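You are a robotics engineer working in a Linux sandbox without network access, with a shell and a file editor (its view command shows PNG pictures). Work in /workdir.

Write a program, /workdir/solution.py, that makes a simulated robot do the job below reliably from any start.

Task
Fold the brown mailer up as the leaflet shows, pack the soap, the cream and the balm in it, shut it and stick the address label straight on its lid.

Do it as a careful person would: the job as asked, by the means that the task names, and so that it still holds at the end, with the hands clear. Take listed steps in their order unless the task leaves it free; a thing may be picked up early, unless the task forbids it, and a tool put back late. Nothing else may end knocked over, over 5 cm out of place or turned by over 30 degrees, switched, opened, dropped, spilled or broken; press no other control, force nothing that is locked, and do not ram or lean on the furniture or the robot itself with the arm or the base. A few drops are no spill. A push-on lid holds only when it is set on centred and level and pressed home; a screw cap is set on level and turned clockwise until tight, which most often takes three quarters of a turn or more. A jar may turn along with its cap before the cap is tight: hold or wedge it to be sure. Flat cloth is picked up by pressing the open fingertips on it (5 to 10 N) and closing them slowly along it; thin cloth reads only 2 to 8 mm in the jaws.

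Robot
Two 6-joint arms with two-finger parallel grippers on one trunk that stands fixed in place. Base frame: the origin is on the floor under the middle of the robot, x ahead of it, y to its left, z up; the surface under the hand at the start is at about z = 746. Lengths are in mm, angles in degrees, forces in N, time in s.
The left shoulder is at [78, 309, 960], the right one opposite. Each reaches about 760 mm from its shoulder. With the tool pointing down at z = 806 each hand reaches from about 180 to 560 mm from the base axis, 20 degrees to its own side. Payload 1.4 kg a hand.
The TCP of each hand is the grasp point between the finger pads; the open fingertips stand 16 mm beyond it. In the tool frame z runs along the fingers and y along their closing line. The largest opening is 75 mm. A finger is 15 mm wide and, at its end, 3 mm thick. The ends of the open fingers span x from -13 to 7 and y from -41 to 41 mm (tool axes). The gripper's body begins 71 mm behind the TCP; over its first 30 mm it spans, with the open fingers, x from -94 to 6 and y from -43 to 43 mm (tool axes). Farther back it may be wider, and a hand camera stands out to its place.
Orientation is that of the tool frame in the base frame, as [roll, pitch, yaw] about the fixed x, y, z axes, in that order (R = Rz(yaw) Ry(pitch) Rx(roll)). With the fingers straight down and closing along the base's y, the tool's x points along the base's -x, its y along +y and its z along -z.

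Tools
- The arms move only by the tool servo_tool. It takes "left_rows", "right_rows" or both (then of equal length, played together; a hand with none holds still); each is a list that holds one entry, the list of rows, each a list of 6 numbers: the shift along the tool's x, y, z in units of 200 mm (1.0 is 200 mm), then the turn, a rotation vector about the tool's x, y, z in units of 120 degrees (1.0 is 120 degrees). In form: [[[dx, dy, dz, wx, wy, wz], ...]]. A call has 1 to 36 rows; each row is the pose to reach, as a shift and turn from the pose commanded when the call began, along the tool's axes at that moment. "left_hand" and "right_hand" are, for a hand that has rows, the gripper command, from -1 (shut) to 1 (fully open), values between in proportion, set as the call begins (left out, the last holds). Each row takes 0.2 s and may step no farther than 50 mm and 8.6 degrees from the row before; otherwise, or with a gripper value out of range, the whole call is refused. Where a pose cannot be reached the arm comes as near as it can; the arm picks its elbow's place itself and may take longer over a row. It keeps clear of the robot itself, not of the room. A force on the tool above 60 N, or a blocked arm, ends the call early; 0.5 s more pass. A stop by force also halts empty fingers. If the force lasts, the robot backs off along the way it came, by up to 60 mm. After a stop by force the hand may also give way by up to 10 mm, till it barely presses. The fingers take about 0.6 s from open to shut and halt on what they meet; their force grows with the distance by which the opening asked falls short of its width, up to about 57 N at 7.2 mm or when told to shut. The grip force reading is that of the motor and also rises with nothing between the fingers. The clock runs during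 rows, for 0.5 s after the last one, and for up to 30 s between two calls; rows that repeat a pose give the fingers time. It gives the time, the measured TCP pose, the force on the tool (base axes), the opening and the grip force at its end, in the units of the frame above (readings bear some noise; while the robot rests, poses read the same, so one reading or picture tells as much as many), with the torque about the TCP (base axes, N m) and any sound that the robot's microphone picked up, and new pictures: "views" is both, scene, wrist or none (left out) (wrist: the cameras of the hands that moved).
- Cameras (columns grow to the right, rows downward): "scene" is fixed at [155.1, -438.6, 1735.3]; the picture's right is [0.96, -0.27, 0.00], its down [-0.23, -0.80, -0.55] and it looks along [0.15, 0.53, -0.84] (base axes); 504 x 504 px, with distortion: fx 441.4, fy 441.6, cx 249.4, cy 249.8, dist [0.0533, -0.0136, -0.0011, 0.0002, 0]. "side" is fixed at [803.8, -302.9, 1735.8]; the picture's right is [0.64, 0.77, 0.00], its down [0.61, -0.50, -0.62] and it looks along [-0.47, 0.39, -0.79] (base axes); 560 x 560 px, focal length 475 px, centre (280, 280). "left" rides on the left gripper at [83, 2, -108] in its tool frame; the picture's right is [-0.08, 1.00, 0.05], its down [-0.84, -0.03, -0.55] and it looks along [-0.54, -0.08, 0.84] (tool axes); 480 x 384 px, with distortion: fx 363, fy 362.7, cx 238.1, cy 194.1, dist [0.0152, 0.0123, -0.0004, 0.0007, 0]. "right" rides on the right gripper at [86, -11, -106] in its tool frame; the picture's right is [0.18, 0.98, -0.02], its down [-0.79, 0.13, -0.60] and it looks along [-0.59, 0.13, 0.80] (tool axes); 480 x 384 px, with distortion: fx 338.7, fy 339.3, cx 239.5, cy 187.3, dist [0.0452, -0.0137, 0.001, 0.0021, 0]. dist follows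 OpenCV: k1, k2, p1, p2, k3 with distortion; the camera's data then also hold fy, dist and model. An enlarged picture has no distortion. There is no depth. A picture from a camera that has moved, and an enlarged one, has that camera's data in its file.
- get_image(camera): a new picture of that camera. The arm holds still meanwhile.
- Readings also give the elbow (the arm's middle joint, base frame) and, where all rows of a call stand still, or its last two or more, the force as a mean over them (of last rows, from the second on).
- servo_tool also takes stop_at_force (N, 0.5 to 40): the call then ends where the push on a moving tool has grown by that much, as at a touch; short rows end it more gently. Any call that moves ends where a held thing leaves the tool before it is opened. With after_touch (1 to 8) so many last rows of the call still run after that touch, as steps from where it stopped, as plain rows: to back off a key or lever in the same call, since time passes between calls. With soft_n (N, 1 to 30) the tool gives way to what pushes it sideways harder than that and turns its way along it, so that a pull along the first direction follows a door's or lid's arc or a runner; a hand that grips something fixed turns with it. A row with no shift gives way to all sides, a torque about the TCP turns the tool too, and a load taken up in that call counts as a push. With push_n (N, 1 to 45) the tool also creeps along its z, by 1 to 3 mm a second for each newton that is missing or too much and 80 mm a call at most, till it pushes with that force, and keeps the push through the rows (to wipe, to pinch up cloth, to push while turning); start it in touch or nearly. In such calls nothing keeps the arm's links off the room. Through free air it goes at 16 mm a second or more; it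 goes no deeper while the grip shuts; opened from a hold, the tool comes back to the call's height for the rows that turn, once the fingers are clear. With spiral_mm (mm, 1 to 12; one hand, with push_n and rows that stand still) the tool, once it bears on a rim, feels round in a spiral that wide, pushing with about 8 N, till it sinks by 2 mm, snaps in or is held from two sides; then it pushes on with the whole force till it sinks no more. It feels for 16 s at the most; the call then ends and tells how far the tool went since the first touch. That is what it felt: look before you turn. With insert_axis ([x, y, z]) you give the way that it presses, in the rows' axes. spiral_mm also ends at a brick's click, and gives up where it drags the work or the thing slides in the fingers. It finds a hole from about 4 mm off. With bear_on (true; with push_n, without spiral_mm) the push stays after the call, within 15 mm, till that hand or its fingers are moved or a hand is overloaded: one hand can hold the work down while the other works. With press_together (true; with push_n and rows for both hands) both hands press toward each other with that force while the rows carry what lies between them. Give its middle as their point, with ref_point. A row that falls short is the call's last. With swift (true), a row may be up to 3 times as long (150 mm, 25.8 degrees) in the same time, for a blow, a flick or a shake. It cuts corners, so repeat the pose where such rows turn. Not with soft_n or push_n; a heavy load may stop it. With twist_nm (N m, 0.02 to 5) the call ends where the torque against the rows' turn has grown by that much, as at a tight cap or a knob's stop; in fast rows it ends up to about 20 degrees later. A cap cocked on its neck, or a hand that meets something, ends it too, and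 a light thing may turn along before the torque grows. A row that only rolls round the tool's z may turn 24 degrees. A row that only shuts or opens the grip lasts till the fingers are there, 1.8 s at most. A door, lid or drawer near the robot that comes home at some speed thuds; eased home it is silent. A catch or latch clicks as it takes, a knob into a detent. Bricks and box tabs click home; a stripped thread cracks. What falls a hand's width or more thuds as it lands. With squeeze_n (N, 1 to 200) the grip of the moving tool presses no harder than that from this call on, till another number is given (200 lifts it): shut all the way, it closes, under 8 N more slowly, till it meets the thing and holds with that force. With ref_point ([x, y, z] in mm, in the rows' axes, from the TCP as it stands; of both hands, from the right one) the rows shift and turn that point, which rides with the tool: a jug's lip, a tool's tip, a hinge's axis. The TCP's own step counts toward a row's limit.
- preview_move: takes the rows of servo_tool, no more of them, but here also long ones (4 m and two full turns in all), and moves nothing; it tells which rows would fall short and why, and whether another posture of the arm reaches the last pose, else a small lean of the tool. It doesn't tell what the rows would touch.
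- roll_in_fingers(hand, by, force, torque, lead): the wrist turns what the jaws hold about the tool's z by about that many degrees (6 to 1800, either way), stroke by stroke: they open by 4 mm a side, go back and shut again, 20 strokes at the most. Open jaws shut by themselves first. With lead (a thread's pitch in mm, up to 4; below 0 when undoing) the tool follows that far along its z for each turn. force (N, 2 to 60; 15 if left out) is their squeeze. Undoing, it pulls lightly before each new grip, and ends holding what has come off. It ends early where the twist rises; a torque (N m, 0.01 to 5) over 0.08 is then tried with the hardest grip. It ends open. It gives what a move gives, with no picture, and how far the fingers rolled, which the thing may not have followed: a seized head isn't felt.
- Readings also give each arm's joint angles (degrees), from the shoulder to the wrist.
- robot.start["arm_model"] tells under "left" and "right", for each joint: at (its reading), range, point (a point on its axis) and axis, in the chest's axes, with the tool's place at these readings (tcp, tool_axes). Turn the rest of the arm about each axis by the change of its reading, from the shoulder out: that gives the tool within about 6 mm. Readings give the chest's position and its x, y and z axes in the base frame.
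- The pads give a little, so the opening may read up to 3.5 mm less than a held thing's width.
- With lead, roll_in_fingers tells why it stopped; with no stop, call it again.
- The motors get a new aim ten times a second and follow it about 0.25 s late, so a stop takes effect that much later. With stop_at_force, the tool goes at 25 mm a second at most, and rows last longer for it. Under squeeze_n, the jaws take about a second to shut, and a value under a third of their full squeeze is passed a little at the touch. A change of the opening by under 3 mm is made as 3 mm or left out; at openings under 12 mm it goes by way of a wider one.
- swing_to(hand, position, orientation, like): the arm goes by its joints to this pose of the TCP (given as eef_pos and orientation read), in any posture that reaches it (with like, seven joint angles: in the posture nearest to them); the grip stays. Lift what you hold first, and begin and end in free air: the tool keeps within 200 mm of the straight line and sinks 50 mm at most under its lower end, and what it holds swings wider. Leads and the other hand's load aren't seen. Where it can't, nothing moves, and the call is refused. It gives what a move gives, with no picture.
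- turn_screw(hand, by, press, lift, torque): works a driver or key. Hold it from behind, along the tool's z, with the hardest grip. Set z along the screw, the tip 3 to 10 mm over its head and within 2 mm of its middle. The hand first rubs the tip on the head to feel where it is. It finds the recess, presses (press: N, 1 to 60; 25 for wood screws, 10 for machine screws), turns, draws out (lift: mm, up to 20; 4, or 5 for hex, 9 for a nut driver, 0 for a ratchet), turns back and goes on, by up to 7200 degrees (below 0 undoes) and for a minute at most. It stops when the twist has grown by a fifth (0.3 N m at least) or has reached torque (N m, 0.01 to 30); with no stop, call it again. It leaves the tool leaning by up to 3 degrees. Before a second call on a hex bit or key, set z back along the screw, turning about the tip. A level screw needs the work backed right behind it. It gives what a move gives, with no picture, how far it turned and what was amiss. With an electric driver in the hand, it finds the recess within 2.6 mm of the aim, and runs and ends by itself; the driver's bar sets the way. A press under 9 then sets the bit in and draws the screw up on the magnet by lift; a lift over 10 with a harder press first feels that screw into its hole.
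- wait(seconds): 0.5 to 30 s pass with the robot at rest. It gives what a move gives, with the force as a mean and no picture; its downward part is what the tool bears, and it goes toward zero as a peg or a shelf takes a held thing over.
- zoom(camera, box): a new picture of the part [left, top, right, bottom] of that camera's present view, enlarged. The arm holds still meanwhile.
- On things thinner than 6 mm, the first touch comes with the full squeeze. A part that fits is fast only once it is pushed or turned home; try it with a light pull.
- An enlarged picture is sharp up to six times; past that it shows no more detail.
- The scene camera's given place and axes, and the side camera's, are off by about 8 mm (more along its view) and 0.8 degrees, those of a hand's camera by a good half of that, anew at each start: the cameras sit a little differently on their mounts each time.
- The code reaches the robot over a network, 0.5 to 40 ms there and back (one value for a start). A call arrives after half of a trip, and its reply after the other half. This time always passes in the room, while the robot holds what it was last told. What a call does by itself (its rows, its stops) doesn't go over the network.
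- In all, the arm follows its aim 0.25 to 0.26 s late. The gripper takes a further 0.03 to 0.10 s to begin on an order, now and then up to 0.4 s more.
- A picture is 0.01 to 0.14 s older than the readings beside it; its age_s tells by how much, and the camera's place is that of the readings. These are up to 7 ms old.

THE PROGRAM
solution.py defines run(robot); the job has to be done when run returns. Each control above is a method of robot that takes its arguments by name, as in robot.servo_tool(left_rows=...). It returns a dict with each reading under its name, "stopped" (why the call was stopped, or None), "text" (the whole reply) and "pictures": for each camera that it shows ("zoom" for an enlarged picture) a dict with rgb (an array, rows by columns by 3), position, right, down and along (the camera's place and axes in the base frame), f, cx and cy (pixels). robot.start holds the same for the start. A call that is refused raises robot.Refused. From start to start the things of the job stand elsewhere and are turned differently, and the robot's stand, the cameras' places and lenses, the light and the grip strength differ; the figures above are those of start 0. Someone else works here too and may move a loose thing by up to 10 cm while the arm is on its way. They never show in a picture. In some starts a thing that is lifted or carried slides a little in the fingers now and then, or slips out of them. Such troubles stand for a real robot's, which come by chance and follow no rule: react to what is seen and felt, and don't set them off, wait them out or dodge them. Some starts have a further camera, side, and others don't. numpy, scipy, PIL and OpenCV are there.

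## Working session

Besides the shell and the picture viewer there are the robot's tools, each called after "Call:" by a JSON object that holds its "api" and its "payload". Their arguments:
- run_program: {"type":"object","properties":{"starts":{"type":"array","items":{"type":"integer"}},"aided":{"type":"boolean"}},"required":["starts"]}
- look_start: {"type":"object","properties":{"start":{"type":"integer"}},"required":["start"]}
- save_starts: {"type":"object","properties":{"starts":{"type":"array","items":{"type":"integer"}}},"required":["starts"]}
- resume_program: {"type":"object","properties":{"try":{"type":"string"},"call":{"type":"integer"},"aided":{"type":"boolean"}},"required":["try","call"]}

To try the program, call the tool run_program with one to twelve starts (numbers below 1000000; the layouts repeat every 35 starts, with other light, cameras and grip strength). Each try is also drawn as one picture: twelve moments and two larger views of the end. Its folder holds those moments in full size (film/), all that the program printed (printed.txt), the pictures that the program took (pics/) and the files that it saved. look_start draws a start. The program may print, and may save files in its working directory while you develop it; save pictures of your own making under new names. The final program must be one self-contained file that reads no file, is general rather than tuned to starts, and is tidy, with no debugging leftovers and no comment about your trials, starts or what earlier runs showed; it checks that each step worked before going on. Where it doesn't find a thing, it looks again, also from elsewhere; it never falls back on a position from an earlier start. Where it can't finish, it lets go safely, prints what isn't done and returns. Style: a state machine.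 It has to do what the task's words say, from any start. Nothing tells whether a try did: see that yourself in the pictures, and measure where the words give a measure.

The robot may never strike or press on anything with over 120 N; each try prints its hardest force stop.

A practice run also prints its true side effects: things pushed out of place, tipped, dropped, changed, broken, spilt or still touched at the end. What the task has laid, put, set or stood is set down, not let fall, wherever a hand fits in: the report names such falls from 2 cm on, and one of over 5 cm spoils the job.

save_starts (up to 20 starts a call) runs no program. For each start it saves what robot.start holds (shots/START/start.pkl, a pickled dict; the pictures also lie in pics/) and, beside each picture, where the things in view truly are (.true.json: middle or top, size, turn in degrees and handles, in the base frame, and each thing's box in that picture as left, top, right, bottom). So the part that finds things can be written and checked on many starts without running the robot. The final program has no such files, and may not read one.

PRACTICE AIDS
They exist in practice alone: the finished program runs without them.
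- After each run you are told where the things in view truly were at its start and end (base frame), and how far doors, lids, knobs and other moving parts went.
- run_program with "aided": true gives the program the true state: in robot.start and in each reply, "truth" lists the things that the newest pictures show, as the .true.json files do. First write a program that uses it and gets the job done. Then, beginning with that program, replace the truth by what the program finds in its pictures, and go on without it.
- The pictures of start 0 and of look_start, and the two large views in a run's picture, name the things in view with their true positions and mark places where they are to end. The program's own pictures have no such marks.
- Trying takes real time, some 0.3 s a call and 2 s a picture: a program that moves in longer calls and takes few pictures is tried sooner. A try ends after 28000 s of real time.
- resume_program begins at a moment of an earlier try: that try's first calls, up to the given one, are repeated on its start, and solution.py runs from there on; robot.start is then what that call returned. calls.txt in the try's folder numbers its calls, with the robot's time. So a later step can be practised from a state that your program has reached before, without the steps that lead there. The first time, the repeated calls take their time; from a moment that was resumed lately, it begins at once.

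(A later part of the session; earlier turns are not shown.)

```bash
cd /workdir && cat src/e_survey.py src/f_moves.py
```

```text
from d_plan import *  # DEV


# ---------------------------------------------------------------- the bench

def other(hand):
    return HANDS[1 - HANDS.index(hand)]


class Bench:
    """What is known of the table, and the moves that any step may use."""

    def __init__(self, robot):
        self.rig = Rig(robot)
        self.arms = self.rig.arms
        self.place = None
        self.angles = {}
        self.obstacles = {}
        self.holds = {}

    def boxes(self):
        """Place and half sizes of all that the hands keep clear of, the robot's own plate included."""
        left, right = (apply(arm.foot(arm.errors), arm.chain.points[0]) for arm in self.arms.values())
        x, y, z = (left + right) / 2
        turn = math.degrees(math.atan2(right[0] - left[0], left[1] - right[1]))
        return [(placed(x, y, turn, z - 74), vec(112, 424, 30)), *self.obstacles.values()]

    def room(self, hand, poses, opening=0.0):
        """Per pose, the room (mm) to the table, each thing on it, the other arm and the joints' ends."""
        arm, mate = self.arms[hand], self.arms[other(hand)]
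        centres, radii, margin = body_spheres(arm, poses, opening, True)
        theirs, their_radii, _ = body_spheres(mate, mate.pose, mate.opening)
        free = [centres[..., 2]] + [box_distance(centres, place, half) for place, half in self.boxes()]
        if self.place is not None:
            free.append(card_distance(centres, self.place, self.angles))
        return np.stack([(f - radii).min(-1) for f in free]
                        + [6 * margin, sphere_gap(centres, radii, theirs, their_radii) - 10,
                           plate_gap(arm, arm.posture(poses)[0], opening)], -1)

    def route(self, hand, target, opening):
        """Row poses through free air to the target; it goes over or round what is in the way."""
        arm = self.arms[hand]
        start = arm.goal
        ends = np.minimum(12.0, self.room(hand, [start, target], opening) - 1.5)

        def spare(poses):
            away = np.array([np.linalg.norm(poses[:, :3, 3] - p[:3, 3], axis=1) for p in (start, target)])
            need = np.minimum(12.0, np.min(ends[:, None] + 0.1 * np.maximum(away - 60, 0)[..., None], 0))
            return (self.room(hand, poses, opening) - need).min(-1)

        for height, back in ((0, 0), (50, 0), (100, 0), (0, 70), (160, 0), (130, 70), (220, 0), (200, 100), (280, 0)):
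            exits = [p @ frame(p=(0, 0, -back)) for p in (start, target)]
            over = [shifted(p, EZ * max(0, height - apply(p, TIP)[2])) for p in exits]
            stops = [start, *(self.within_reach(hand, p) for p in (exits[0], *over, exits[1])), target]
            path = [p for a, b in zip(stops, stops[1:]) if np.abs(gap(a, b)).max() > 0.05
                    for p in self.rig.sweep(hand, a, b)] or [target]
            fine = np.array([blend(a, b, s) for a, b in zip([start] + path, path) for s in (0.25, 0.5, 0.75, 1)])
            if spare(fine).min() >= 0:
                return path
        corners = search_way(*arm.posture([start, target])[0], lambda q: spare(arm.poses(q)) >= 0)
        note("search", hand, corners is not None and len(corners), ends)  # TRACE
        if corners is None:
            raise Failure(f"there is no free way for the {hand} hand")
        path = [start]
        for a, b in zip(corners, corners[1:]):
            leg = arm.poses(joint_line(a, b))
            for pose, after in zip(leg, leg[1:]):
                if steps_between(path[-1], after, 40, 7) > 1:
                    path.append(pose)
            path += [leg[-1]] * 2
        return path[1:-2] + [target]

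    def within_reach(self, hand, pose):
        arm = self.arms[hand]
        for _ in range(6):
            q = arm.posture(pose)[0]
            if q[2] > 0:
                break
            pose = shifted(pose, 25 * unit((apply(arm.stand, arm.chain.points[0]) - pose[:3, 3]) * vec(1, 1, 0)))
        if arm.chain.margin(q) > 3:
            return pose
        return arm.true_pose(np.clip(q, arm.chain.low + 3, arm.chain.high - 3), 0.0)

    def go(self, hand, target, grip=None, then=(), speed=60):
        """Travel to the target, then on along straight lines through the poses in then."""
        path = self.route(hand, target, max(self.arms[hand].opening, grip or 0))
        if then:
            path += [target] + through(target, then, speed)
        self.rig.play({hand: path}, None if grip is None else {hand: grip})

    def rest_pose(self, hand):
        return self.arms[hand].true_pose(vec(-35, -8, 112, 68, 90, 0), 0.0)

    def park(self, *hands):
        self.rig.play({h: self.route(h, self.rest_pose(h), self.arms[h].opening) for h in hands},
                      {h: 0 for h in hands})

    def find_blank(self):
        """Place the flat blank by the fixed cameras, and those cameras by the blank."""
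        found = {}
        for camera in self.rig.fixed:
            view = self.rig.picture(camera)
            ahead = placed(400, 0, 0)
            place, _ = search_blank(view, inv(ahead) @ view.pose, (200, 300), np.arange(-180, 180, 3), 5)
            place = ahead @ place
            view = self.rig.close_up(camera, apply(place, cut_edges({})[0] * 1.08))
            place = place @ search_blank(view, inv(place) @ view.pose, (24, 24), np.arange(-4, 4.1), 2)[0]
            seen, _, good, share = fit_camera(view, inv(place) @ view.pose, {}, [25, 25, 15, 1, 1, 2],
                                              [6, 4, 3, 2, 1.5, 1.2])
            note("blank", camera, good, share, place[:2, 3])  # TRACE
            if good > 130 and share > 0.35:
                found[camera] = (good, place, seen)
        if not found:
            return False
        self.place = max(found.values(), key=lambda f: f[0])[1]
        for camera, (_, _, seen) in found.items():
            self.rig.fixed[camera].pose = self.place @ seen
        self.trusted = list(found)
        return True

    def sight_blank(self, hand, view, wide):
        """Measure the hand camera's pose against the flat blank and keep it for the arm's calibration."""
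        arm = self.arms[hand]
        pose = inv(self.place) @ view.pose
        if wide:
            pose = inv(search_blank(view, pose, (70, 70), np.arange(-10.5, 10.6, 1.5), 3)[0]) @ pose
        seen, info, good, share = fit_camera(view, pose, {}, [30, 30, 30, 5, 5, 5], [8, 6, 4, 3, 2, 1.5, 1.2])
        note("sight", hand, good, share, gap(inv(self.place) @ arm.pose, seen @ inv(arm.eye())))  # TRACE
        if good < 60 or share < 0.62:
            return not wide and self.sight_blank(hand, view, True)
        spread = 3 * np.linalg.inv(info + 1e-6 * np.eye(6)) + np.diag([0.3] * 3 + [0.05] * 3) ** 2
        arm.sights.append((arm.q, arm.slack, self.place, seen, np.linalg.cholesky(np.linalg.inv(spread)).T))
        return True

    def calibrate(self, hand):
        """Look at the blank from many sides, to learn where this hand truly is."""
        arm, s = self.arms[hand], SIGN[hand]
        views = []
        for x, y, z, heading, tilt, spin in (
                (-20, 90, 190, 0, 0, 180), (0, 110, 140, 90, 20, 120), (30, 130, 100, 90, 10, 75),
                (60, 120, 80, 80, 40, 170), (-30, 150, 80, 90, 50, 215), (-20, 60, 90, 100, 40, 270),
                (-50, 0, 110, 180, 35, 260), (20, -40, 120, 0, 0, 225), (-60, -70, 100, 270, 15, 170),
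                (-60, 40, 90, 190, 40, 90), (110, 60, 110, 180, 25, 100), (60, 40, 100, 20, 20, 165),
                (-80, 80, 75, 0, 15, 190)):
            tip = self.place[:3, 3] + vec(x, s * y, z)
            options = [tip_pose(tip, leaning(s * heading, tilt * k, s * (180 + (spin - 180) * k)))
                       for k in (1, 0.85, 0.7, 0.5, 0.3)] + [tip_pose(tip, leaning(s * 150, 25, s * 170))]
            usable = np.flatnonzero(self.room(hand, options).min(-1) > 20)
            if not len(usable):
                continue
            self.go(hand, options[usable[0]])
            views.append(self.rig.picture(hand))
            if len(views) in (3, 8):
                arm.trace_fingers(views)
            if self.sight_blank(hand, views[-1], len(arm.sights) < 5):
                misfit = arm.calibrate()
        if len(arm.sights) < 6 or np.median(misfit) > 4:
            raise Failure(f"the {hand} hand's camera does not make out the blank")
        note("calibrated", hand, misfit, arm.errors)  # TRACE
from e_survey import *  # DEV


# ---------------------------------------------------------------- planned moves

class Stop:
    """A place for the fingertips, on a face with this normal, while the mailer has these angles."""

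    def __init__(self, point, normal, angles, skip=(), lean=180):
        self.point, self.normal, self.angles, self.skip, self.lean = point, normal, angles, skip, lean

    def poses(self, turns, spot=TIP):
        reach = np.abs(self.normal @ turns) @ vec(6.1, 1.9, 0)
        return poses_at(self.point + reach[:, None] * self.normal, turns, spot)


def fork(rim, way, opening, tilt, lean=0.0, out=0.0, up=0.0, depth=0.0):
    """Tool pose astride an edge, which lies so deep on the outer finger's pad. At tilt 90 the fingers
    run along the panel; way tells on which side the camera is."""
    r = rot(EX, -tilt) @ rot(EY, lean) @ leaning(0, 0, 180 if way > 0 else 0)
    return rim @ frame(r, vec(0, out, up) - r @ vec(0, way * opening / 2, TIP[2] - depth))


class Mover(Bench):
    """Moves whose hand orientation is chosen by the room there is."""

    def strain(self, hand, poses, angles, opening=0.0, skip=(), mate=True, push=np.zeros(3)):
        """Per pose: 0 with ample room, 1 where the arm just touches something or a joint is at its end."""
        arm, poses = self.arms[hand], np.asarray(poses)
        q = arm.posture(poses)[0]
        cost = np.maximum((18 - arm.chain.margin(q)) / 14, (34 - q[:, 2]) / 22)
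        cost = np.maximum(cost, (16 - plate_gap(arm, q, opening, push)) / 13)
        near = np.flatnonzero(cost < 1)
        cost[cost >= 1] += 3
        if not len(near):
            return cost
        centres, radii, _ = body_spheres(arm, poses[near], opening)
        want = np.full(len(radii), 20.0)
        spheres = hand_spheres(opening)
        want[:len(spheres)] = np.clip(0.2 * np.hypot(spheres[:, 0], spheres[:, 2] - TIP[2]), 0, 20)
        free = centres[..., 2].copy()
        low = free - radii < 250
        lying = [n for n, t in folded(angles).items() if t[2, 2] > 0.999 and t[2, 3] < 1]
        free[low] = np.minimum(free[low], card_distance(centres[low], self.place, angles, lying + list(skip)))
        for place, half in self.boxes():
            free = np.minimum(free, box_distance(centres, place, half) - 4)
        lack = ((want - free + radii) / (want + 2.5)).max(-1)
        if mate:
            theirs = self.arms[other(hand)]
            there, their_radii, _ = body_spheres(theirs, theirs.goal, theirs.opening)
            big, bigger = radii > 3, their_radii > 3
            apart = sphere_gap(centres[:, big], radii[big], there[bigger], their_radii[bigger])
            lack = np.maximum(lack, (40 - apart) / 26)
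        cost[near] = np.maximum(cost[near], lack)
        return np.maximum(cost, 0)

    def plan(self, hand, stops, liking=None, opening=0.0, spot=TIP, turns=None, mate=True):
        """One tool pose per stop, with much room and little turning from one to the next."""
        turns = self.place[:3, :3] @ (LEANINGS if turns is None else turns)
        extra = np.zeros(len(turns)) if liking is None else liking(turns)
        trail, total = [], None
        for stop in stops:
            poses = stop.poses(turns, spot)
            strain = self.strain(hand, poses, stop.angles, opening, stop.skip, mate)
            good = np.flatnonzero((strain < 1.4) & (-turns[:, 2, 2] >= math.cos(math.radians(stop.lean))))
            if not len(good):
                note("no room at", len(trail), strain.min(), self.strain(hand, poses, stop.angles, opening, stop.skip, False).min())  # TRACE
                raise Failure(f"the {hand} hand has no room for its move")
            q = self.arms[hand].posture(poses[good])[0]
            cost, before = 2 * strain[good] ** 2 / (1.5 - strain[good]) + extra[good], None
            if trail:
                turn = turn_between(turns[good], trail[-1][0][:, :3, :3])
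                step = turn / 150 + (turn / 50) ** 2 + 1e3 * (turn > 36)
                step += total + 1e3 * (np.abs(q[:, None, 5] - trail[-1][1][:, 5]) > 70)
                before = step.argmin(1)
                cost = cost + step.min(1)
            total = cost
            trail.append((poses[good], q, before, strain[good]))
        if total.min() > 1e3:
            raise Failure(f"the {hand} hand has no room for its move")
        i, path, worst = total.argmin(), [], []
        for poses, _, before, strain in trail[::-1]:
            path.append(poses[i])
            worst.append(strain[i])  # TRACE
            i = None if before is None else before[i]
        note("plan", hand, [lean_of(inv(self.place) @ p) for p in path[::-1]], np.array(worst[::-1]))  # TRACE
        return path[::-1]

    def choose(self, hand, options, stages, mate=True, skip=()):
        """The option whose poses have most room. Each stage is (pose of an option, angles, opening)."""
        strains = np.array([self.strain(hand, [pose(*o) for _, o in options], angles, opening, skip, mate)
                            for pose, angles, opening in stages])
        worst = strains.max(0)
        best = np.argmin(worst ** 2 + 0.2 * strains.mean(0) + 5 * (worst >= 1) + [cost for cost, _ in options])
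        note("choose", hand, options[best][1], strains[:, best])  # TRACE
        if worst[best] >= 0.8: k = stages[strains[:, best].argmax()]; "MOCK" in globals() and draw(self, {hand: k[0](*options[best][1])}, k[1], {hand: k[2]}); note(why(self, hand, k[0](*options[best][1]), k[1], k[2], skip))  # TRACE
        if worst[best] >= 1.3:
            raise Failure(f"the {hand} hand has no room for its move")
        return options[best][1]

    def lookout(self, hand, point, way, distance):
        """A pose from which the hand's camera sees the point above the fingers, from about this way and distance."""
        arm = self.arms[hand]
        eye = arm.eye()
        sight = eye[:3, :3] @ unit(vec(0, -0.2, 1))
        off = np.degrees(np.arccos(np.clip(-(LEANINGS @ sight) @ unit(way), -1, 1)))
        turns, off = LEANINGS[off < 50], off[off < 50]
        scales = (1, 0.8, 1.3)
        poses = np.vstack([poses_at(point, turns, eye[:3, 3] + k * distance * sight) for k in scales])
        q = arm.posture(poses)[0]
        cost = np.concatenate([(off / 20) ** 2 + 3 * abs(k - 1) for k in scales])
        cost += np.linalg.norm((q - arm.q) * LEVER, axis=1) / 500 + 1e3 * ((arm.chain.margin(q) < 6) | (q[:, 2] < 20))
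        for part in np.array_split(np.argsort(cost)[:600], 10):
            good = part[(self.room(hand, poses[part], arm.opening).min(-1) > 25) & (cost[part] < 1e3)]
            if len(good):
                return poses[good[0]]
        raise Failure(f"the {hand} hand has no room to look")

    def panel(self, name, angles=None):
        return self.place @ folded(self.angles if angles is None else angles)[name]

    def face(self, panel, point, angles=None):
        """Where a point of a panel lies, and the normal of the panel's inner face."""
        t = self.panel(panel, angles)
        return apply(t, point), t[:3, 2]

    def rim(self, panel, point, heading, angles=None):
        """A frame on a panel's edge: x along the edge, y outward, z off the inner face."""
        return self.panel(panel, angles) @ placed(*point, heading - 90)

    def shape(self, changes):
        return {**self.angles, **changes}

    def hold(self, hand, u, v, force, shapes=(), opening=0.0):
        """Press the mailer on the table, clear of the shapes that it is to take. Open fingers keep it from turning."""
        if abs(v) > WIDTH:
            self.angles.update({f"{hand} {part}": 0.0 for part in ("outer", "top", "inner")})
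        stop = Stop(apply(self.place, (u, v, THICK)), EZ, self.angles)
        turns = self.place[:3, :3] @ (STANCES if opening else LEANINGS[LEANINGS[:, 2, 2] < -0.7])
        poses = stop.poses(turns)
        strain = np.max([self.strain(hand, poses, self.shape(a), opening, (), False, -force * EZ)
                         for a in shapes or [{}]], 0)
        centres, radii, _ = body_spheres(self.arms[hand], poses, opening)
        across = (radii - SIGN[hand] * (apply(inv(self.place), centres)[..., 1] - v)).max(1)
        cost = 3 * strain ** 2 + across / 60 + 2 * (1 + turns[:, 2, 2])
        pose = poses[cost.argmin()]
        note("hold", hand, lean_of(inv(self.place) @ pose), strain[cost.argmin()])  # TRACE
        if strain[cost.argmin()] >= 1.3:
            raise Failure(f"the {hand} hand has no room to hold the mailer")
        raised = math.tan(math.radians(self.angles.get("bottom" if u > -DEPTH else "front", 0))) * abs(u + DEPTH)
        self.release(hand)
        self.go(hand, shifted(pose, (20 + raised) * EZ), opening, [pose], 40)
        self.holds[hand] = "flap" if abs(v) > WIDTH else "face"
        self.rig.press(hand, -force * EZ)

    def slide(self, points, places, force=9):
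        """Press on the mailer at a point for each hand, and slide it over the table through these places."""
        stages = [self.place]
        for place in places:
            a, n = stages[-1], steps_between(stages[-1], place, 10, 3)
            stages += [blend(a, place, (i + 1) / n) for i in range(n)]
        paths, pushes = {}, {}
        for hand, point in points.items():
            turns = np.array([leaning(h, t, 180 - SIGN[hand] * s) for t in (0, 10, 20, 30, 40)
                              for h in range(0, 360 if t else 1, 30) for s in (0, 20, 40)])
            stops = [Stop(apply(p, point), EZ, self.angles) for p in stages]
            strain = np.max([self.strain(hand, stop.poses(turns), self.angles, 0, PANELS, False, -force * EZ)
                             for stop in stops[::4] + stops[-1:]], 0)
            best = np.argmin(3 * strain ** 2 + 3 * turns[:, 2, 2] + SIGN[hand] * turns[:, 1, 2] + turns[:, 0, 0])
            note("slide", hand, lean_of(turns[best]), strain[best])  # TRACE
            if strain[best] >= 1.3:
                raise Failure(f"the {hand} hand has no room to slide the mailer")
            paths[hand] = [stop.poses(turns[best:best + 1])[0] for stop in stops]
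            pushes[hand] = np.array([force * (0.3 * unit(b[:3, 3] - a[:3, 3] - 0.5 * EZ) - EZ)
                                     for a, b in zip(paths[hand], paths[hand][1:])])
            self.go(hand, shifted(paths[hand][0], 20 * EZ), 0, paths[hand][:1], 40)
            self.rig.press(hand, -force * EZ)
        count, extra = len(stages) - 1, {hand: np.zeros(3) for hand in paths}
        for rows in np.array_split(np.arange(count), math.ceil(count / 3)) + [[count - 1]]:
            self.rig.play({h: [paths[h][i + 1] for i in rows] for h in paths}, None, {h: pushes[h][rows] + extra[h] for h in paths})
            extra = {h: np.clip(extra[h] + 0.6 * self.arms[h].lag() * vec(1, 1, 0), -0.3 * force, 0.3 * force) for h in paths}
            for h in paths: st(self, "slide %s" % extra[h], h)  # TRACE
        self.place = stages[-1]
        self.rig.play({hand: [shifted(path[-1], z * EZ) for z in (0, 0, 5, 15, 30)] for hand, path in paths.items()})

    def lift_off(self, hand, height=25):
        self.rig.press(hand, np.zeros(3), 2)
        self.rig.line(hand, [shifted(self.arms[hand].goal, height * EZ)], 60)

    def release(self, hand):
        """End this hand's hold on the mailer, if it has one."""
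        hold = self.holds.pop(hand, None)
        if hold in ("face", "flap"):
            self.lift_off(hand, 14)
        elif hold:
            self.rig.press(hand, np.zeros(3), 1)
            self.rig.grip(hand, 30, 2)
            self.rig.line(hand, [shifted(self.arms[hand].goal, (HEIGHT + 16 - self.arms[hand].tip[2]) * EZ)])

    def shove(self, hand, poses, pushes, speed=60, grip=None):
        """Go through the poses while the fingertips exert the push that belongs to each."""
        arm = self.arms[hand]
        if DEV.get("step") and len(poses) > 2: return [(self.shove(hand, [p], [f], speed, grip), st(self, "step", hand, DEV["step"](arm))) for p, f in zip(poses, pushes)]  # TRACE
        path, forces = [arm.goal], [arm.push]
        for pose, push in zip(poses, pushes):
            leg = through(path[-1], [pose], speed)
            path += leg
            forces += list(np.linspace(forces[-1], push, len(leg) + 1)[1:])
        self.rig.play({hand: path[1:]}, None if grip is None else {hand: grip}, {hand: forces[1:]})

    def guide(self, hand, poses, pushes, speed=40, extra=np.zeros(3)):
        """Shove through the poses one by one, and add to the pushes what it takes to keep up."""
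        for pose, push in zip(poses, pushes):
            self.shove(hand, [pose], [push + extra], speed)
            extra = np.clip(extra + 0.6 * self.arms[hand].lag(), -2.5, 2.5)
            st(self, "guide %s" % extra, hand)  # TRACE
        return extra
```

```bash
cd /workdir && cat src/h_walls.py src/i_sides.py
```

```text
from f_moves import *  # DEV


# ---------------------------------------------------------------- front and back walls, ears

OVERBEND, SET_AT = 140.0, 150.0


class WallFolder(Mover):
    """Card springs back by about two fifths, so each crease is held far beyond square until it sets."""

    def flap_rim(self, side, u, outer=0.0, roll=0.0):
        angles = {side + " outer": outer, side + " top": roll / 2, side + " inner": roll / 2}
        return self.rim(side + " inner", (u, SIGN[side] * INNER_END), SIGN[side] * 90, angles)

    def pry(self, hand):
        """Get a fingertip under the side flap: rub its edge up a little, then slide in along the table."""
        arm, way, opening = self.arms[hand], SIGN[hand], 50
        rim, spot = self.flap_rim(hand, -2), vec(0, way * opening / 2, TIP[2])
        inward = -rim[:3, 1]

        def at(out, up, tilt):
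            return fork(rim, way, opening, tilt, 0, out, up + 1.9 * math.sin(math.radians(tilt)))

        def table():
            self.rig.press(hand, -3 * EZ, 2)
            return apply(arm.pose, spot)[2] - apply(arm.goal, spot)[2] + 0.3

        self.go(hand, at(5, 22, 12), opening, [at(5, 0, 12)], 40)
        z = table()
        steps = ([(5, 0.6, 0, 0)] * 2 + [(3, 0.6, 0, 0), (1, 0.6, 1, 0)] + [(-0.5, 0.6, 2, 0)] * 2
                 + [(-0.5, 0, 2.5, -4)] * 2 + [(-0.5, 0, 4.5, -1)] * 2 + [(-0.5, k, 4.5, 0.3) for k in (3, 6, 9, 12, 12)])
        self.rig.play({hand: [at(out, z + up, 12) for out, up, _, _ in steps]}, None,
                      {hand: [push * inward + lift * EZ for _, _, push, lift in steps]})
        st(self, "rubbed", hand, spot)  # TRACE
        self.rig.line(hand, [at(6, 11, 12), at(6, 8, 45), at(6, 0, 45)], 50)
        z = table()
        self.rig.play({hand: [at(out, z, 45) for out in (6, 4, 2, 0, -2, -4, -6, -7)]}, None,
                      {hand: [0 * inward, inward, 2 * inward - 0.3 * EZ]})
        st(self, "wedged", hand, spot)  # TRACE

    def tipping(self, angle):
        return self.panel("bottom", {"bottom": angle}) @ inv(self.place)

    def tip_up(self):
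        """Take the left flap and swing the blank up round its front crease, so that the lid leaves the table."""
        hand, swing = "left", 65

        def grasp(roll, lean, opening=THICK):
            return fork(self.flap_rim(hand, 28, 0, roll), 1, opening, 90, lean, depth=24)

        roll, lean = self.choose(
            hand, [(abs(r - 60) / 200 + abs(b) / 100, (r, b)) for r in range(40, 91, 10) for b in range(-10, 31, 10)],
            [(lambda r, b, a=a: self.tipping(a) @ grasp(r, b), {}, THICK) for a in (0, 20, 40, swing)], mate=False)
        self.hold("right", -2, -45, 24)
        self.pry(hand)
        self.rig.line(hand, [fork(self.flap_rim(hand, -2), 1, 50, 48, 0, -18, 9),
                             shifted(grasp(40, lean, 50), -9 * EZ)], 40)
        st(self, "under", hand)  # TRACE
        self.rig.play({hand: [shifted(grasp(40, lean, w), -k * EZ)
                              for w, k in ((34, 9), (18, 9), (3, 8), (3, 4), (3, 0))]}, {hand: 0})
        st(self, "gripped", hand)  # TRACE
        if self.arms[hand].opening < 1:
            raise Failure("the side flap did not come off the table")
        self.rig.line(hand, [grasp(r, lean) for r in np.arange(40, roll + 1, 10)], 50)
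        self.hold("right", -88, -45, 18, [{}, {"bottom": swing}])
        self.rig.line(hand, [self.tipping(a) @ grasp(roll, lean) for a in np.arange(5, swing + 1, 5)], 60)
        st(self, "swung", hand)  # TRACE
        self.rig.call("wait", seconds=6)
        self.rig.line(hand, [self.tipping(a) @ grasp(roll, lean) for a in np.arange(swing - 5, 24, -5)], 60)
        self.rig.grip(hand, 30)
        self.rig.line(hand, [self.arms[hand].goal @ frame(p=(0, 0, -50))])
        st(self, "released", hand)  # TRACE
        self.angles["bottom"] = 22

    def behind(self, panel, point, changes, off=0.0):
        """A stop on the outer face of a panel, in the shape that the mailer has after these changes."""
        angles = self.shape(changes)
        place, normal = self.face(panel, (*point, -off), angles)
        return Stop(place, -normal, angles)

    def raise_back(self):
        """Prop the lid on the left fingers, press the bottom down and swing the back wall upright."""
        stops = [self.behind("lid", (138, 78), {"left wing": 40})] + [
            self.behind("lid", (150, 78), {"bottom": 0, "back": a, "left wing": w})
            for a, w in ((44, 40), (62, 20), (80, 0), (98, 0))]
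        poses = self.plan("left", stops, mate=False)
        low = shifted(poses[0], -10 * EZ)
        self.go("left", shifted(low, 80 * self.place[:3, 1]), 0, [low, shifted(low, 6 * EZ)])
        self.hold("right", -15, 25, 26, [{"bottom": 0, "front": 27, "back": a} for a in (90, 100)])
        self.angles.update(bottom=0, front=27, back=50)
        self.shove("left", poses[1:], [-2.5 * s.normal for s in stops[1:]], 35)
        st(self, "raised", "left")  # TRACE
        self.rig.call("wait", seconds=6)
        self.rig.line("left", poses[-2:0:-1], 80)
        self.release("right")
        st(self, "let go", "left")  # TRACE

    def crease(self, hand, panel, point, shapes, force, seconds, rest):
        """Push on a panel's outer face so that the mailer goes through these shapes, and ease back to one of them."""
        stops = [self.behind(panel, point, a, 10 * (i == 0)) for i, a in enumerate(shapes)]
        poses = self.plan(hand, stops)
        self.go(hand, poses[0], 0)
        self.shove(hand, poses, [-force * s.normal * min(1, i / 3) for i, s in enumerate(stops)], 35)
        st(self, panel, hand)  # TRACE
        self.rig.call("wait", seconds=seconds)
        self.rig.line(hand, poses[rest:-1][::-1], 45)
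        st(self, panel, hand)  # TRACE

    def square_back(self, hand):
        self.crease(hand, "lid", (175, SIGN[hand] * 70), [{"back": self.angles["back"]}, {"back": 91}], 2.5, 0.5, 0)
        self.angles["back"] = 88

    def bear_down(self, hand, wall, spot=TIP):
        """Press a wall on over while its ears give way, and keep it there until its crease has set."""
        arm, force = self.arms[hand], 20.0
        push = unit(self.panel(wall, {wall: OVERBEND})[:3, 2] - 2.2 * EZ)
        for _ in range(8):
            self.rig.press(hand, force * push, 5)
            u, _, z = apply(inv(self.place) @ arm.pose, spot)
            along = DEPTH + (u if wall == "front" else -u)
            angle = 180 - math.degrees(math.atan2(z - 5, along))
            st(self, f"{wall} {force:.0f} N {angle:.0f}", hand)  # TRACE
            force = np.clip(force + np.clip(1.3 * (SET_AT - angle), -7, 5) - 1.5, 5, 30)
        self.rig.press(hand, 3 * push, 3)
        self.angles.update({wall: 88, f"left {wall} ear": -14, f"right {wall} ear": -14})

    def hold_flap(self):
        if self.holds.get("right") != "flap":
            self.hold("right", 0, -188, 36, [{"back": a} for a in range(70, 145, 8)], 72)

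    def set_back(self):
        now = self.angles["back"]
        steps = np.linspace(now, OVERBEND - 4, 1 + math.ceil((OVERBEND - now) / 25))
        stops = [self.behind("lid", (144, 72), {"back": a}, 9 * (a == now)) for a in steps]
        stops += [self.behind("lid", (128, 55), {"back": OVERBEND}), self.behind("back", (113, 35), {"back": OVERBEND + 4})]
        stops[-1].lean = 15
        poses = self.plan("left", stops)
        self.go("left", poses[0], 0)
        self.shove("left", poses, [-s.normal * 4 * min(1, (s.angles["back"] - now) / 90) for s in stops], 35)
        st(self, "back", "left")  # TRACE
        self.bear_down("left", "back")
        self.rig.line("left", poses[max(0, np.searchsorted(steps, 82) - 1):-1][::-1], 80)
        st(self, "back", "left")  # TRACE

    def set_front(self):
        """Carry the front wall's edge up on an open finger, then push it on over with the fingertip."""
        hand, opening = "left", 26
        crease = self.rim("bottom", (-DEPTH, 26), 180)
        steps = [self.angles["front"] - 8] + [a for a in range(40, 146, 15) if a > self.angles["front"] + 5]

        def at(way, tilt, lean, angle, out=0.0):
            edge = 62.6 * vec(math.cos(math.radians(angle)), math.sin(math.radians(angle))) + (0, MID)
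            slope = math.radians(max(angle, 90 - tilt))
            tip = edge - 11 * vec(math.cos(slope), math.sin(slope))
            return fork(crease, way, opening, tilt, lean, tip[0] + MID + out, max(tip[1], 5))

        pick = self.choose(
            hand, [(abs(t - 20) / 40 + abs(b) / 100, (w, t, b)) for w in (1, -1) for t in (8, 14, 20) for b in (-20, 0, 20)],
            [(lambda w, t, b, a=a: at(w, t, b, a, 6), self.shape({"front": 0}), opening) for a in (steps[0], 90, 145)])
        first = at(*pick, steps[0], 6)
        self.go(hand, shifted(first, 40 * EZ), opening, [first])
        poses = [at(*pick, a) for a in steps]
        self.shove(hand, poses, [max(0, a - 25) / 24 * self.panel("front", {"front": a})[:3, 2] for a in steps], 11)
        st(self, "front", hand)  # TRACE
        self.bear_down(hand, "front", vec(0, pick[0] * opening / 2, TIP[2]))
        self.rig.line(hand, [at(*pick, a) for a in (130, 110, 90, 70)] + [shifted(at(*pick, 70), 30 * EZ)], 80)
        st(self, "front", hand)  # TRACE

    def fold_ear(self, side, wall):
        """The push is low on the ear, so that it hardly tips the wall that carries it."""
        ear, end = f"{side} {wall} ear", 157
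        now, upright = self.angles.get(ear, 0.0), self.angles[wall]
        steps = np.linspace(now, end, 1 + math.ceil((end - now) / 24))
        sunk = min(upright, 76) if wall == "back" else upright
        shapes = [{ear: a, wall: np.interp(a, (90, end), (upright, sunk))} for a in steps]
        point = (70 if wall == "back" else -68, SIGN[side] * 139)
        self.crease(side, ear, point, shapes, 2.0, 8, max(0, np.searchsorted(steps, 86) - 1))
        self.angles.update({ear: 93, wall: sunk})
from h_walls import *  # DEV


# ---------------------------------------------------------------- the double side walls

def polar(length, angle):
    return length * vec(math.cos(math.radians(angle)), math.sin(math.radians(angle)))


def heading_of(pose):
    return math.degrees(math.atan2(pose[1, 0], pose[0, 0]))


def on_flap(outer, roll, along):
    """How far out from the side crease, and how high, a point on the inner wall's outer face is."""
    return (polar(TOP_AT - WIDTH, outer) + polar(INNER_AT - TOP_AT, outer + roll / 2) + polar(along, outer + roll)
            + polar(MID, outer + roll - 90) + (0, MID))


class SideFolder(WallFolder):

    def take_front(self, hand, shapes=()):
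        """Grip the front wall from above. That squares it, and the box then goes with this hand."""
        if self.holds.get(hand) == "front":
            return
        self.release(hand)
        s, opening = SIGN[hand], 44
        upright = self.shape({"front": 90})

        def at(way, lean, v):
            return fork(self.rim("front", (-DEPTH - HEIGHT, s * v), 180, upright), way, THICK, 90, lean, depth=28)

        options = [(w, b, v) for w in (1, -1) for b in range(-40, 41, 10) for v in (24, 40, 56)]
        centres, radii, _ = body_spheres(self.arms[hand], [at(*o) for o in options], 0)
        across = (radii - s * apply(inv(self.place), centres)[..., 1]).max(1)
        pose = at(*self.choose(hand, list(zip(across / 80, options)),
                               [(at, {**upright, **a}, opening) for a in shapes or [{}]], False, ["front"]))
        self.go(hand, shifted(pose, 45 * EZ), opening, [pose])
        self.rig.grip(hand, 0)
        st(self, "took", hand)  # TRACE
        self.holds[hand] = "front"
        if not 1 < self.arms[hand].opening < 5:
            raise Failure("the front wall is not in the fingers")
        self.rig.press(hand, -12 * EZ)
        slip = gap(self.place, self.arms[hand].pose)[:3] - gap(self.place, pose)[:3]
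        self.angles, self.grasp = upright, shifted(inv(self.place) @ pose, slip * EY)
        self.follow(hand)

    def take_side(self, hand):
        """Grip a finished side wall from above, near its front end."""
        if self.holds.get(hand) == "side":
            return
        s = SIGN[hand]
        crease = self.rim("bottom", (-12, s * WIDTH), s * 90)

        def at(lean):
            return fork(crease, s, 9.7, 0, -s * lean, MID, 42)

        pose = at(*self.choose(hand, [(abs(b - 48) / 50, (b,)) for b in range(20, 57, 4)], [(at, self.angles, 36)],
                               skip=[n for n in PANELS if n.startswith(hand) and "wing" not in n]))
        self.go(hand, shifted(pose, 36 * EZ), 36, [pose])
        self.rig.grip(hand, 0)
        st(self, "took", hand)  # TRACE
        self.holds[hand] = "side"
        if not 6 < self.arms[hand].opening < 12:
            raise Failure("the side wall is not in the fingers")
        self.grasp = inv(self.place) @ pose
        self.rig.press(hand, -6 * EZ)

    def follow(self, hand):
        """The box stands where the hand that grips it has got to."""
        pose = self.arms[hand].pose
        turn = placed(0, 0, heading_of(pose @ inv(self.grasp)))
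        self.place = shifted(turn, (pose[:3, 3] - apply(turn, self.grasp[:3, 3])) * vec(1, 1, 0))

    def carry(self, hand, place):
        """Slide the held box to another place."""
        self.shove(hand, [place @ self.grasp] * 2, [np.zeros(3), -8 * EZ], 50)
        self.follow(hand)

    def heel(self, hand, rise):
        """Roll the held box so that its flap on the far side from this hand leaves the table."""
        foot = EAR_END if self.angles[hand + " back ear"] < 45 else WIDTH
        pose = self.place @ hinge(SIGN[hand] * foot * EY, -SIGN[hand] * EX, math.degrees(rise / (foot + INNER_END))) @ self.grasp
        self.shove(hand, [pose, pose], [np.zeros(3), -12 * EZ * (rise == 0)], 40)
        if rise == 0:
            self.follow(hand)

    def raise_flap(self, hand):
        """Carry the side flap up by its edge until the outer wall stands and the inner wall leans in."""
        s, opening = SIGN[hand], 30
        crease = self.rim("bottom", (-2, s * WIDTH), s * 90)
        length = INNER_END - INNER_AT

        def at(lean, outer, roll):
            tilt = np.interp(outer, (10, 90), (40, 25))
            tip = on_flap(outer, roll, length) - polar(15, max(outer + roll, 90 - tilt))
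            return fork(crease, s, opening, tilt, -s * lean * min(1, outer / 60), tip[0], max(tip[1], 4))

        steps = ((10, 8), (25, 12), (45, 16), (65, 22), (82, 32), (92, 50), (94, 75))
        lean, = self.choose(hand, [(b / 200, (b,)) for b in range(0, 41, 5)],
                            [(lambda b, k=k: at(b, *k), self.angles, opening) for k in steps[2::2]])
        self.go(hand, fork(crease, s, 50, 40, 0, 180, 75), 50)
        self.heel(other(hand), 69)
        st(self, "heeled", other(hand))  # TRACE
        self.rig.line(hand, [fork(crease, s, 50, 40, 0, *tip) for tip in ((150, 56), (108, 38))], 50)
        self.heel(other(hand), 0)
        crease = self.rim("bottom", (-2, s * WIDTH), s * 90)
        st(self, "under", hand)  # TRACE
        self.shove(hand, [at(lean, *k) for k in steps[1:]], [crease[:3, :3] @ vec(0, *polar(1, sum(k) + 90)) for k in steps[1:]],
                   60, opening)
        st(self, "flap up", hand)  # TRACE
        self.rig.call("wait", seconds=5)
        self.rig.line(hand, [at(lean, *k) for k in ((85, 55), (65, 40), (45, 28), (32, 22))], 80)
        st(self, "flap eased", hand)  # TRACE
        self.angles.update({hand + " outer": 36, hand + " top": 33, hand + " inner": 3})

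    def roll_flap(self, hand):
        """One finger rolls the inner wall over the ears, the other backs the outer wall; then they pinch."""
        s, wide = SIGN[hand], 62
        crease = self.rim("bottom", (28, s * WIDTH), s * 90)
        outer, roll = self.angles[hand + " outer"], self.angles[hand + " top"] + self.angles[hand + " inner"]

        def over(lean, outer, roll, tilt, off=0.0):
            tip = on_flap(outer, roll, 38) + polar(off + 1, outer + roll - 90) + polar(wide, -tilt)
            less = np.interp(outer + roll, (80, 200), (lean - 22, 0))
            return shifted(fork(crease, s, wide, tilt, s * (less - lean), *tip), -1.2 * less * self.place[:3, 0])

        def astride(lean, opening, height, tilt):
            return fork(crease, s, opening, tilt, -s * lean, MID, height)

        steep = np.clip(112 - outer - roll, 20, 50)
        steps = [(outer, roll, steep, 10), ((outer + 85) / 2, roll + 8, steep)]
        steps += [k for k in ((86, 55, 22), (92, 80, 20)) if k[1] > roll + 8] + [(92, 108, 15)]
        lean, = self.choose(hand, [(b / 50, (b,)) for b in (44, 48)],
                            [(lambda b: over(b, *steps[0]), self.angles, wide),
                             (lambda b: over(b, *steps[-1]), self.angles, wide),
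                             (lambda b: astride(b, 12, 25, 0), self.angles, 30)],
                            skip=[n for n in PANELS if n.startswith(hand) and "wing" not in n])
        self.go(hand, over(lean, *steps[0]), wide)
        self.shove(hand, [over(lean, *k) for k in steps[1:]],
                   [crease[:3, :3] @ vec(0, *polar(1 + k[1] / 40, k[0] + k[1] + 90)) for k in steps[1:]], 45)
        st(self, "over", hand)  # TRACE
        self.rig.heard, self.holds[hand] = "", "side"
        for opening, height, tilt in ((52, 38, 6), (36, 30, 2), (20, 24, 0)):
            self.shove(hand, [astride(lean, opening, height, tilt)] * 2, [-1.5 * EZ] * 2, 50, opening)
            st(self, "pinch", hand)  # TRACE
        self.angles.update({f"{hand} {part}": 90.0 for part in ("outer", "top", "inner", "front ear", "back ear")})
        palm = 66 - 79 * math.cos(math.radians(lean)) + 6.5 * math.sin(math.radians(lean))
        for force in (14, 20, 26, 26):
            self.rig.play({hand: [astride(lean, 9, palm + 4, 0)] * 5}, {hand: 0}, squeeze_n=200)
            st(self, "shut", hand); note(self.rig.heard)  # TRACE
            if self.rig.heard.count("click") > 1:
                break
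            if self.arms[hand].opening < 12:
                # The tabs stand on the bottom: with a slack grip the palm presses them into their slots.
                self.rig.grip(hand, 0, squeeze_n=9)
                self.shove(hand, [astride(lean, 9, palm, 0)] * 4, [-force * EZ] * 4, 30)
                st(self, "press", hand); note(self.rig.heard)  # TRACE
            if self.rig.heard.count("click") < 2:
                self.rig.grip(hand, 24, squeeze_n=200)
                st(self, "open", hand)  # TRACE
        else:
            self.rig.grip(hand, 0, squeeze_n=200)
        if "click" not in self.rig.heard:
            self.angles.update({f"{hand} outer": 70, f"{hand} top": 70, f"{hand} inner": 55})
            raise Failure(f"the tabs of the {hand} wall did not click home")
        self.follow(other(hand))
        self.grasp = inv(self.place) @ self.arms[hand].pose
```

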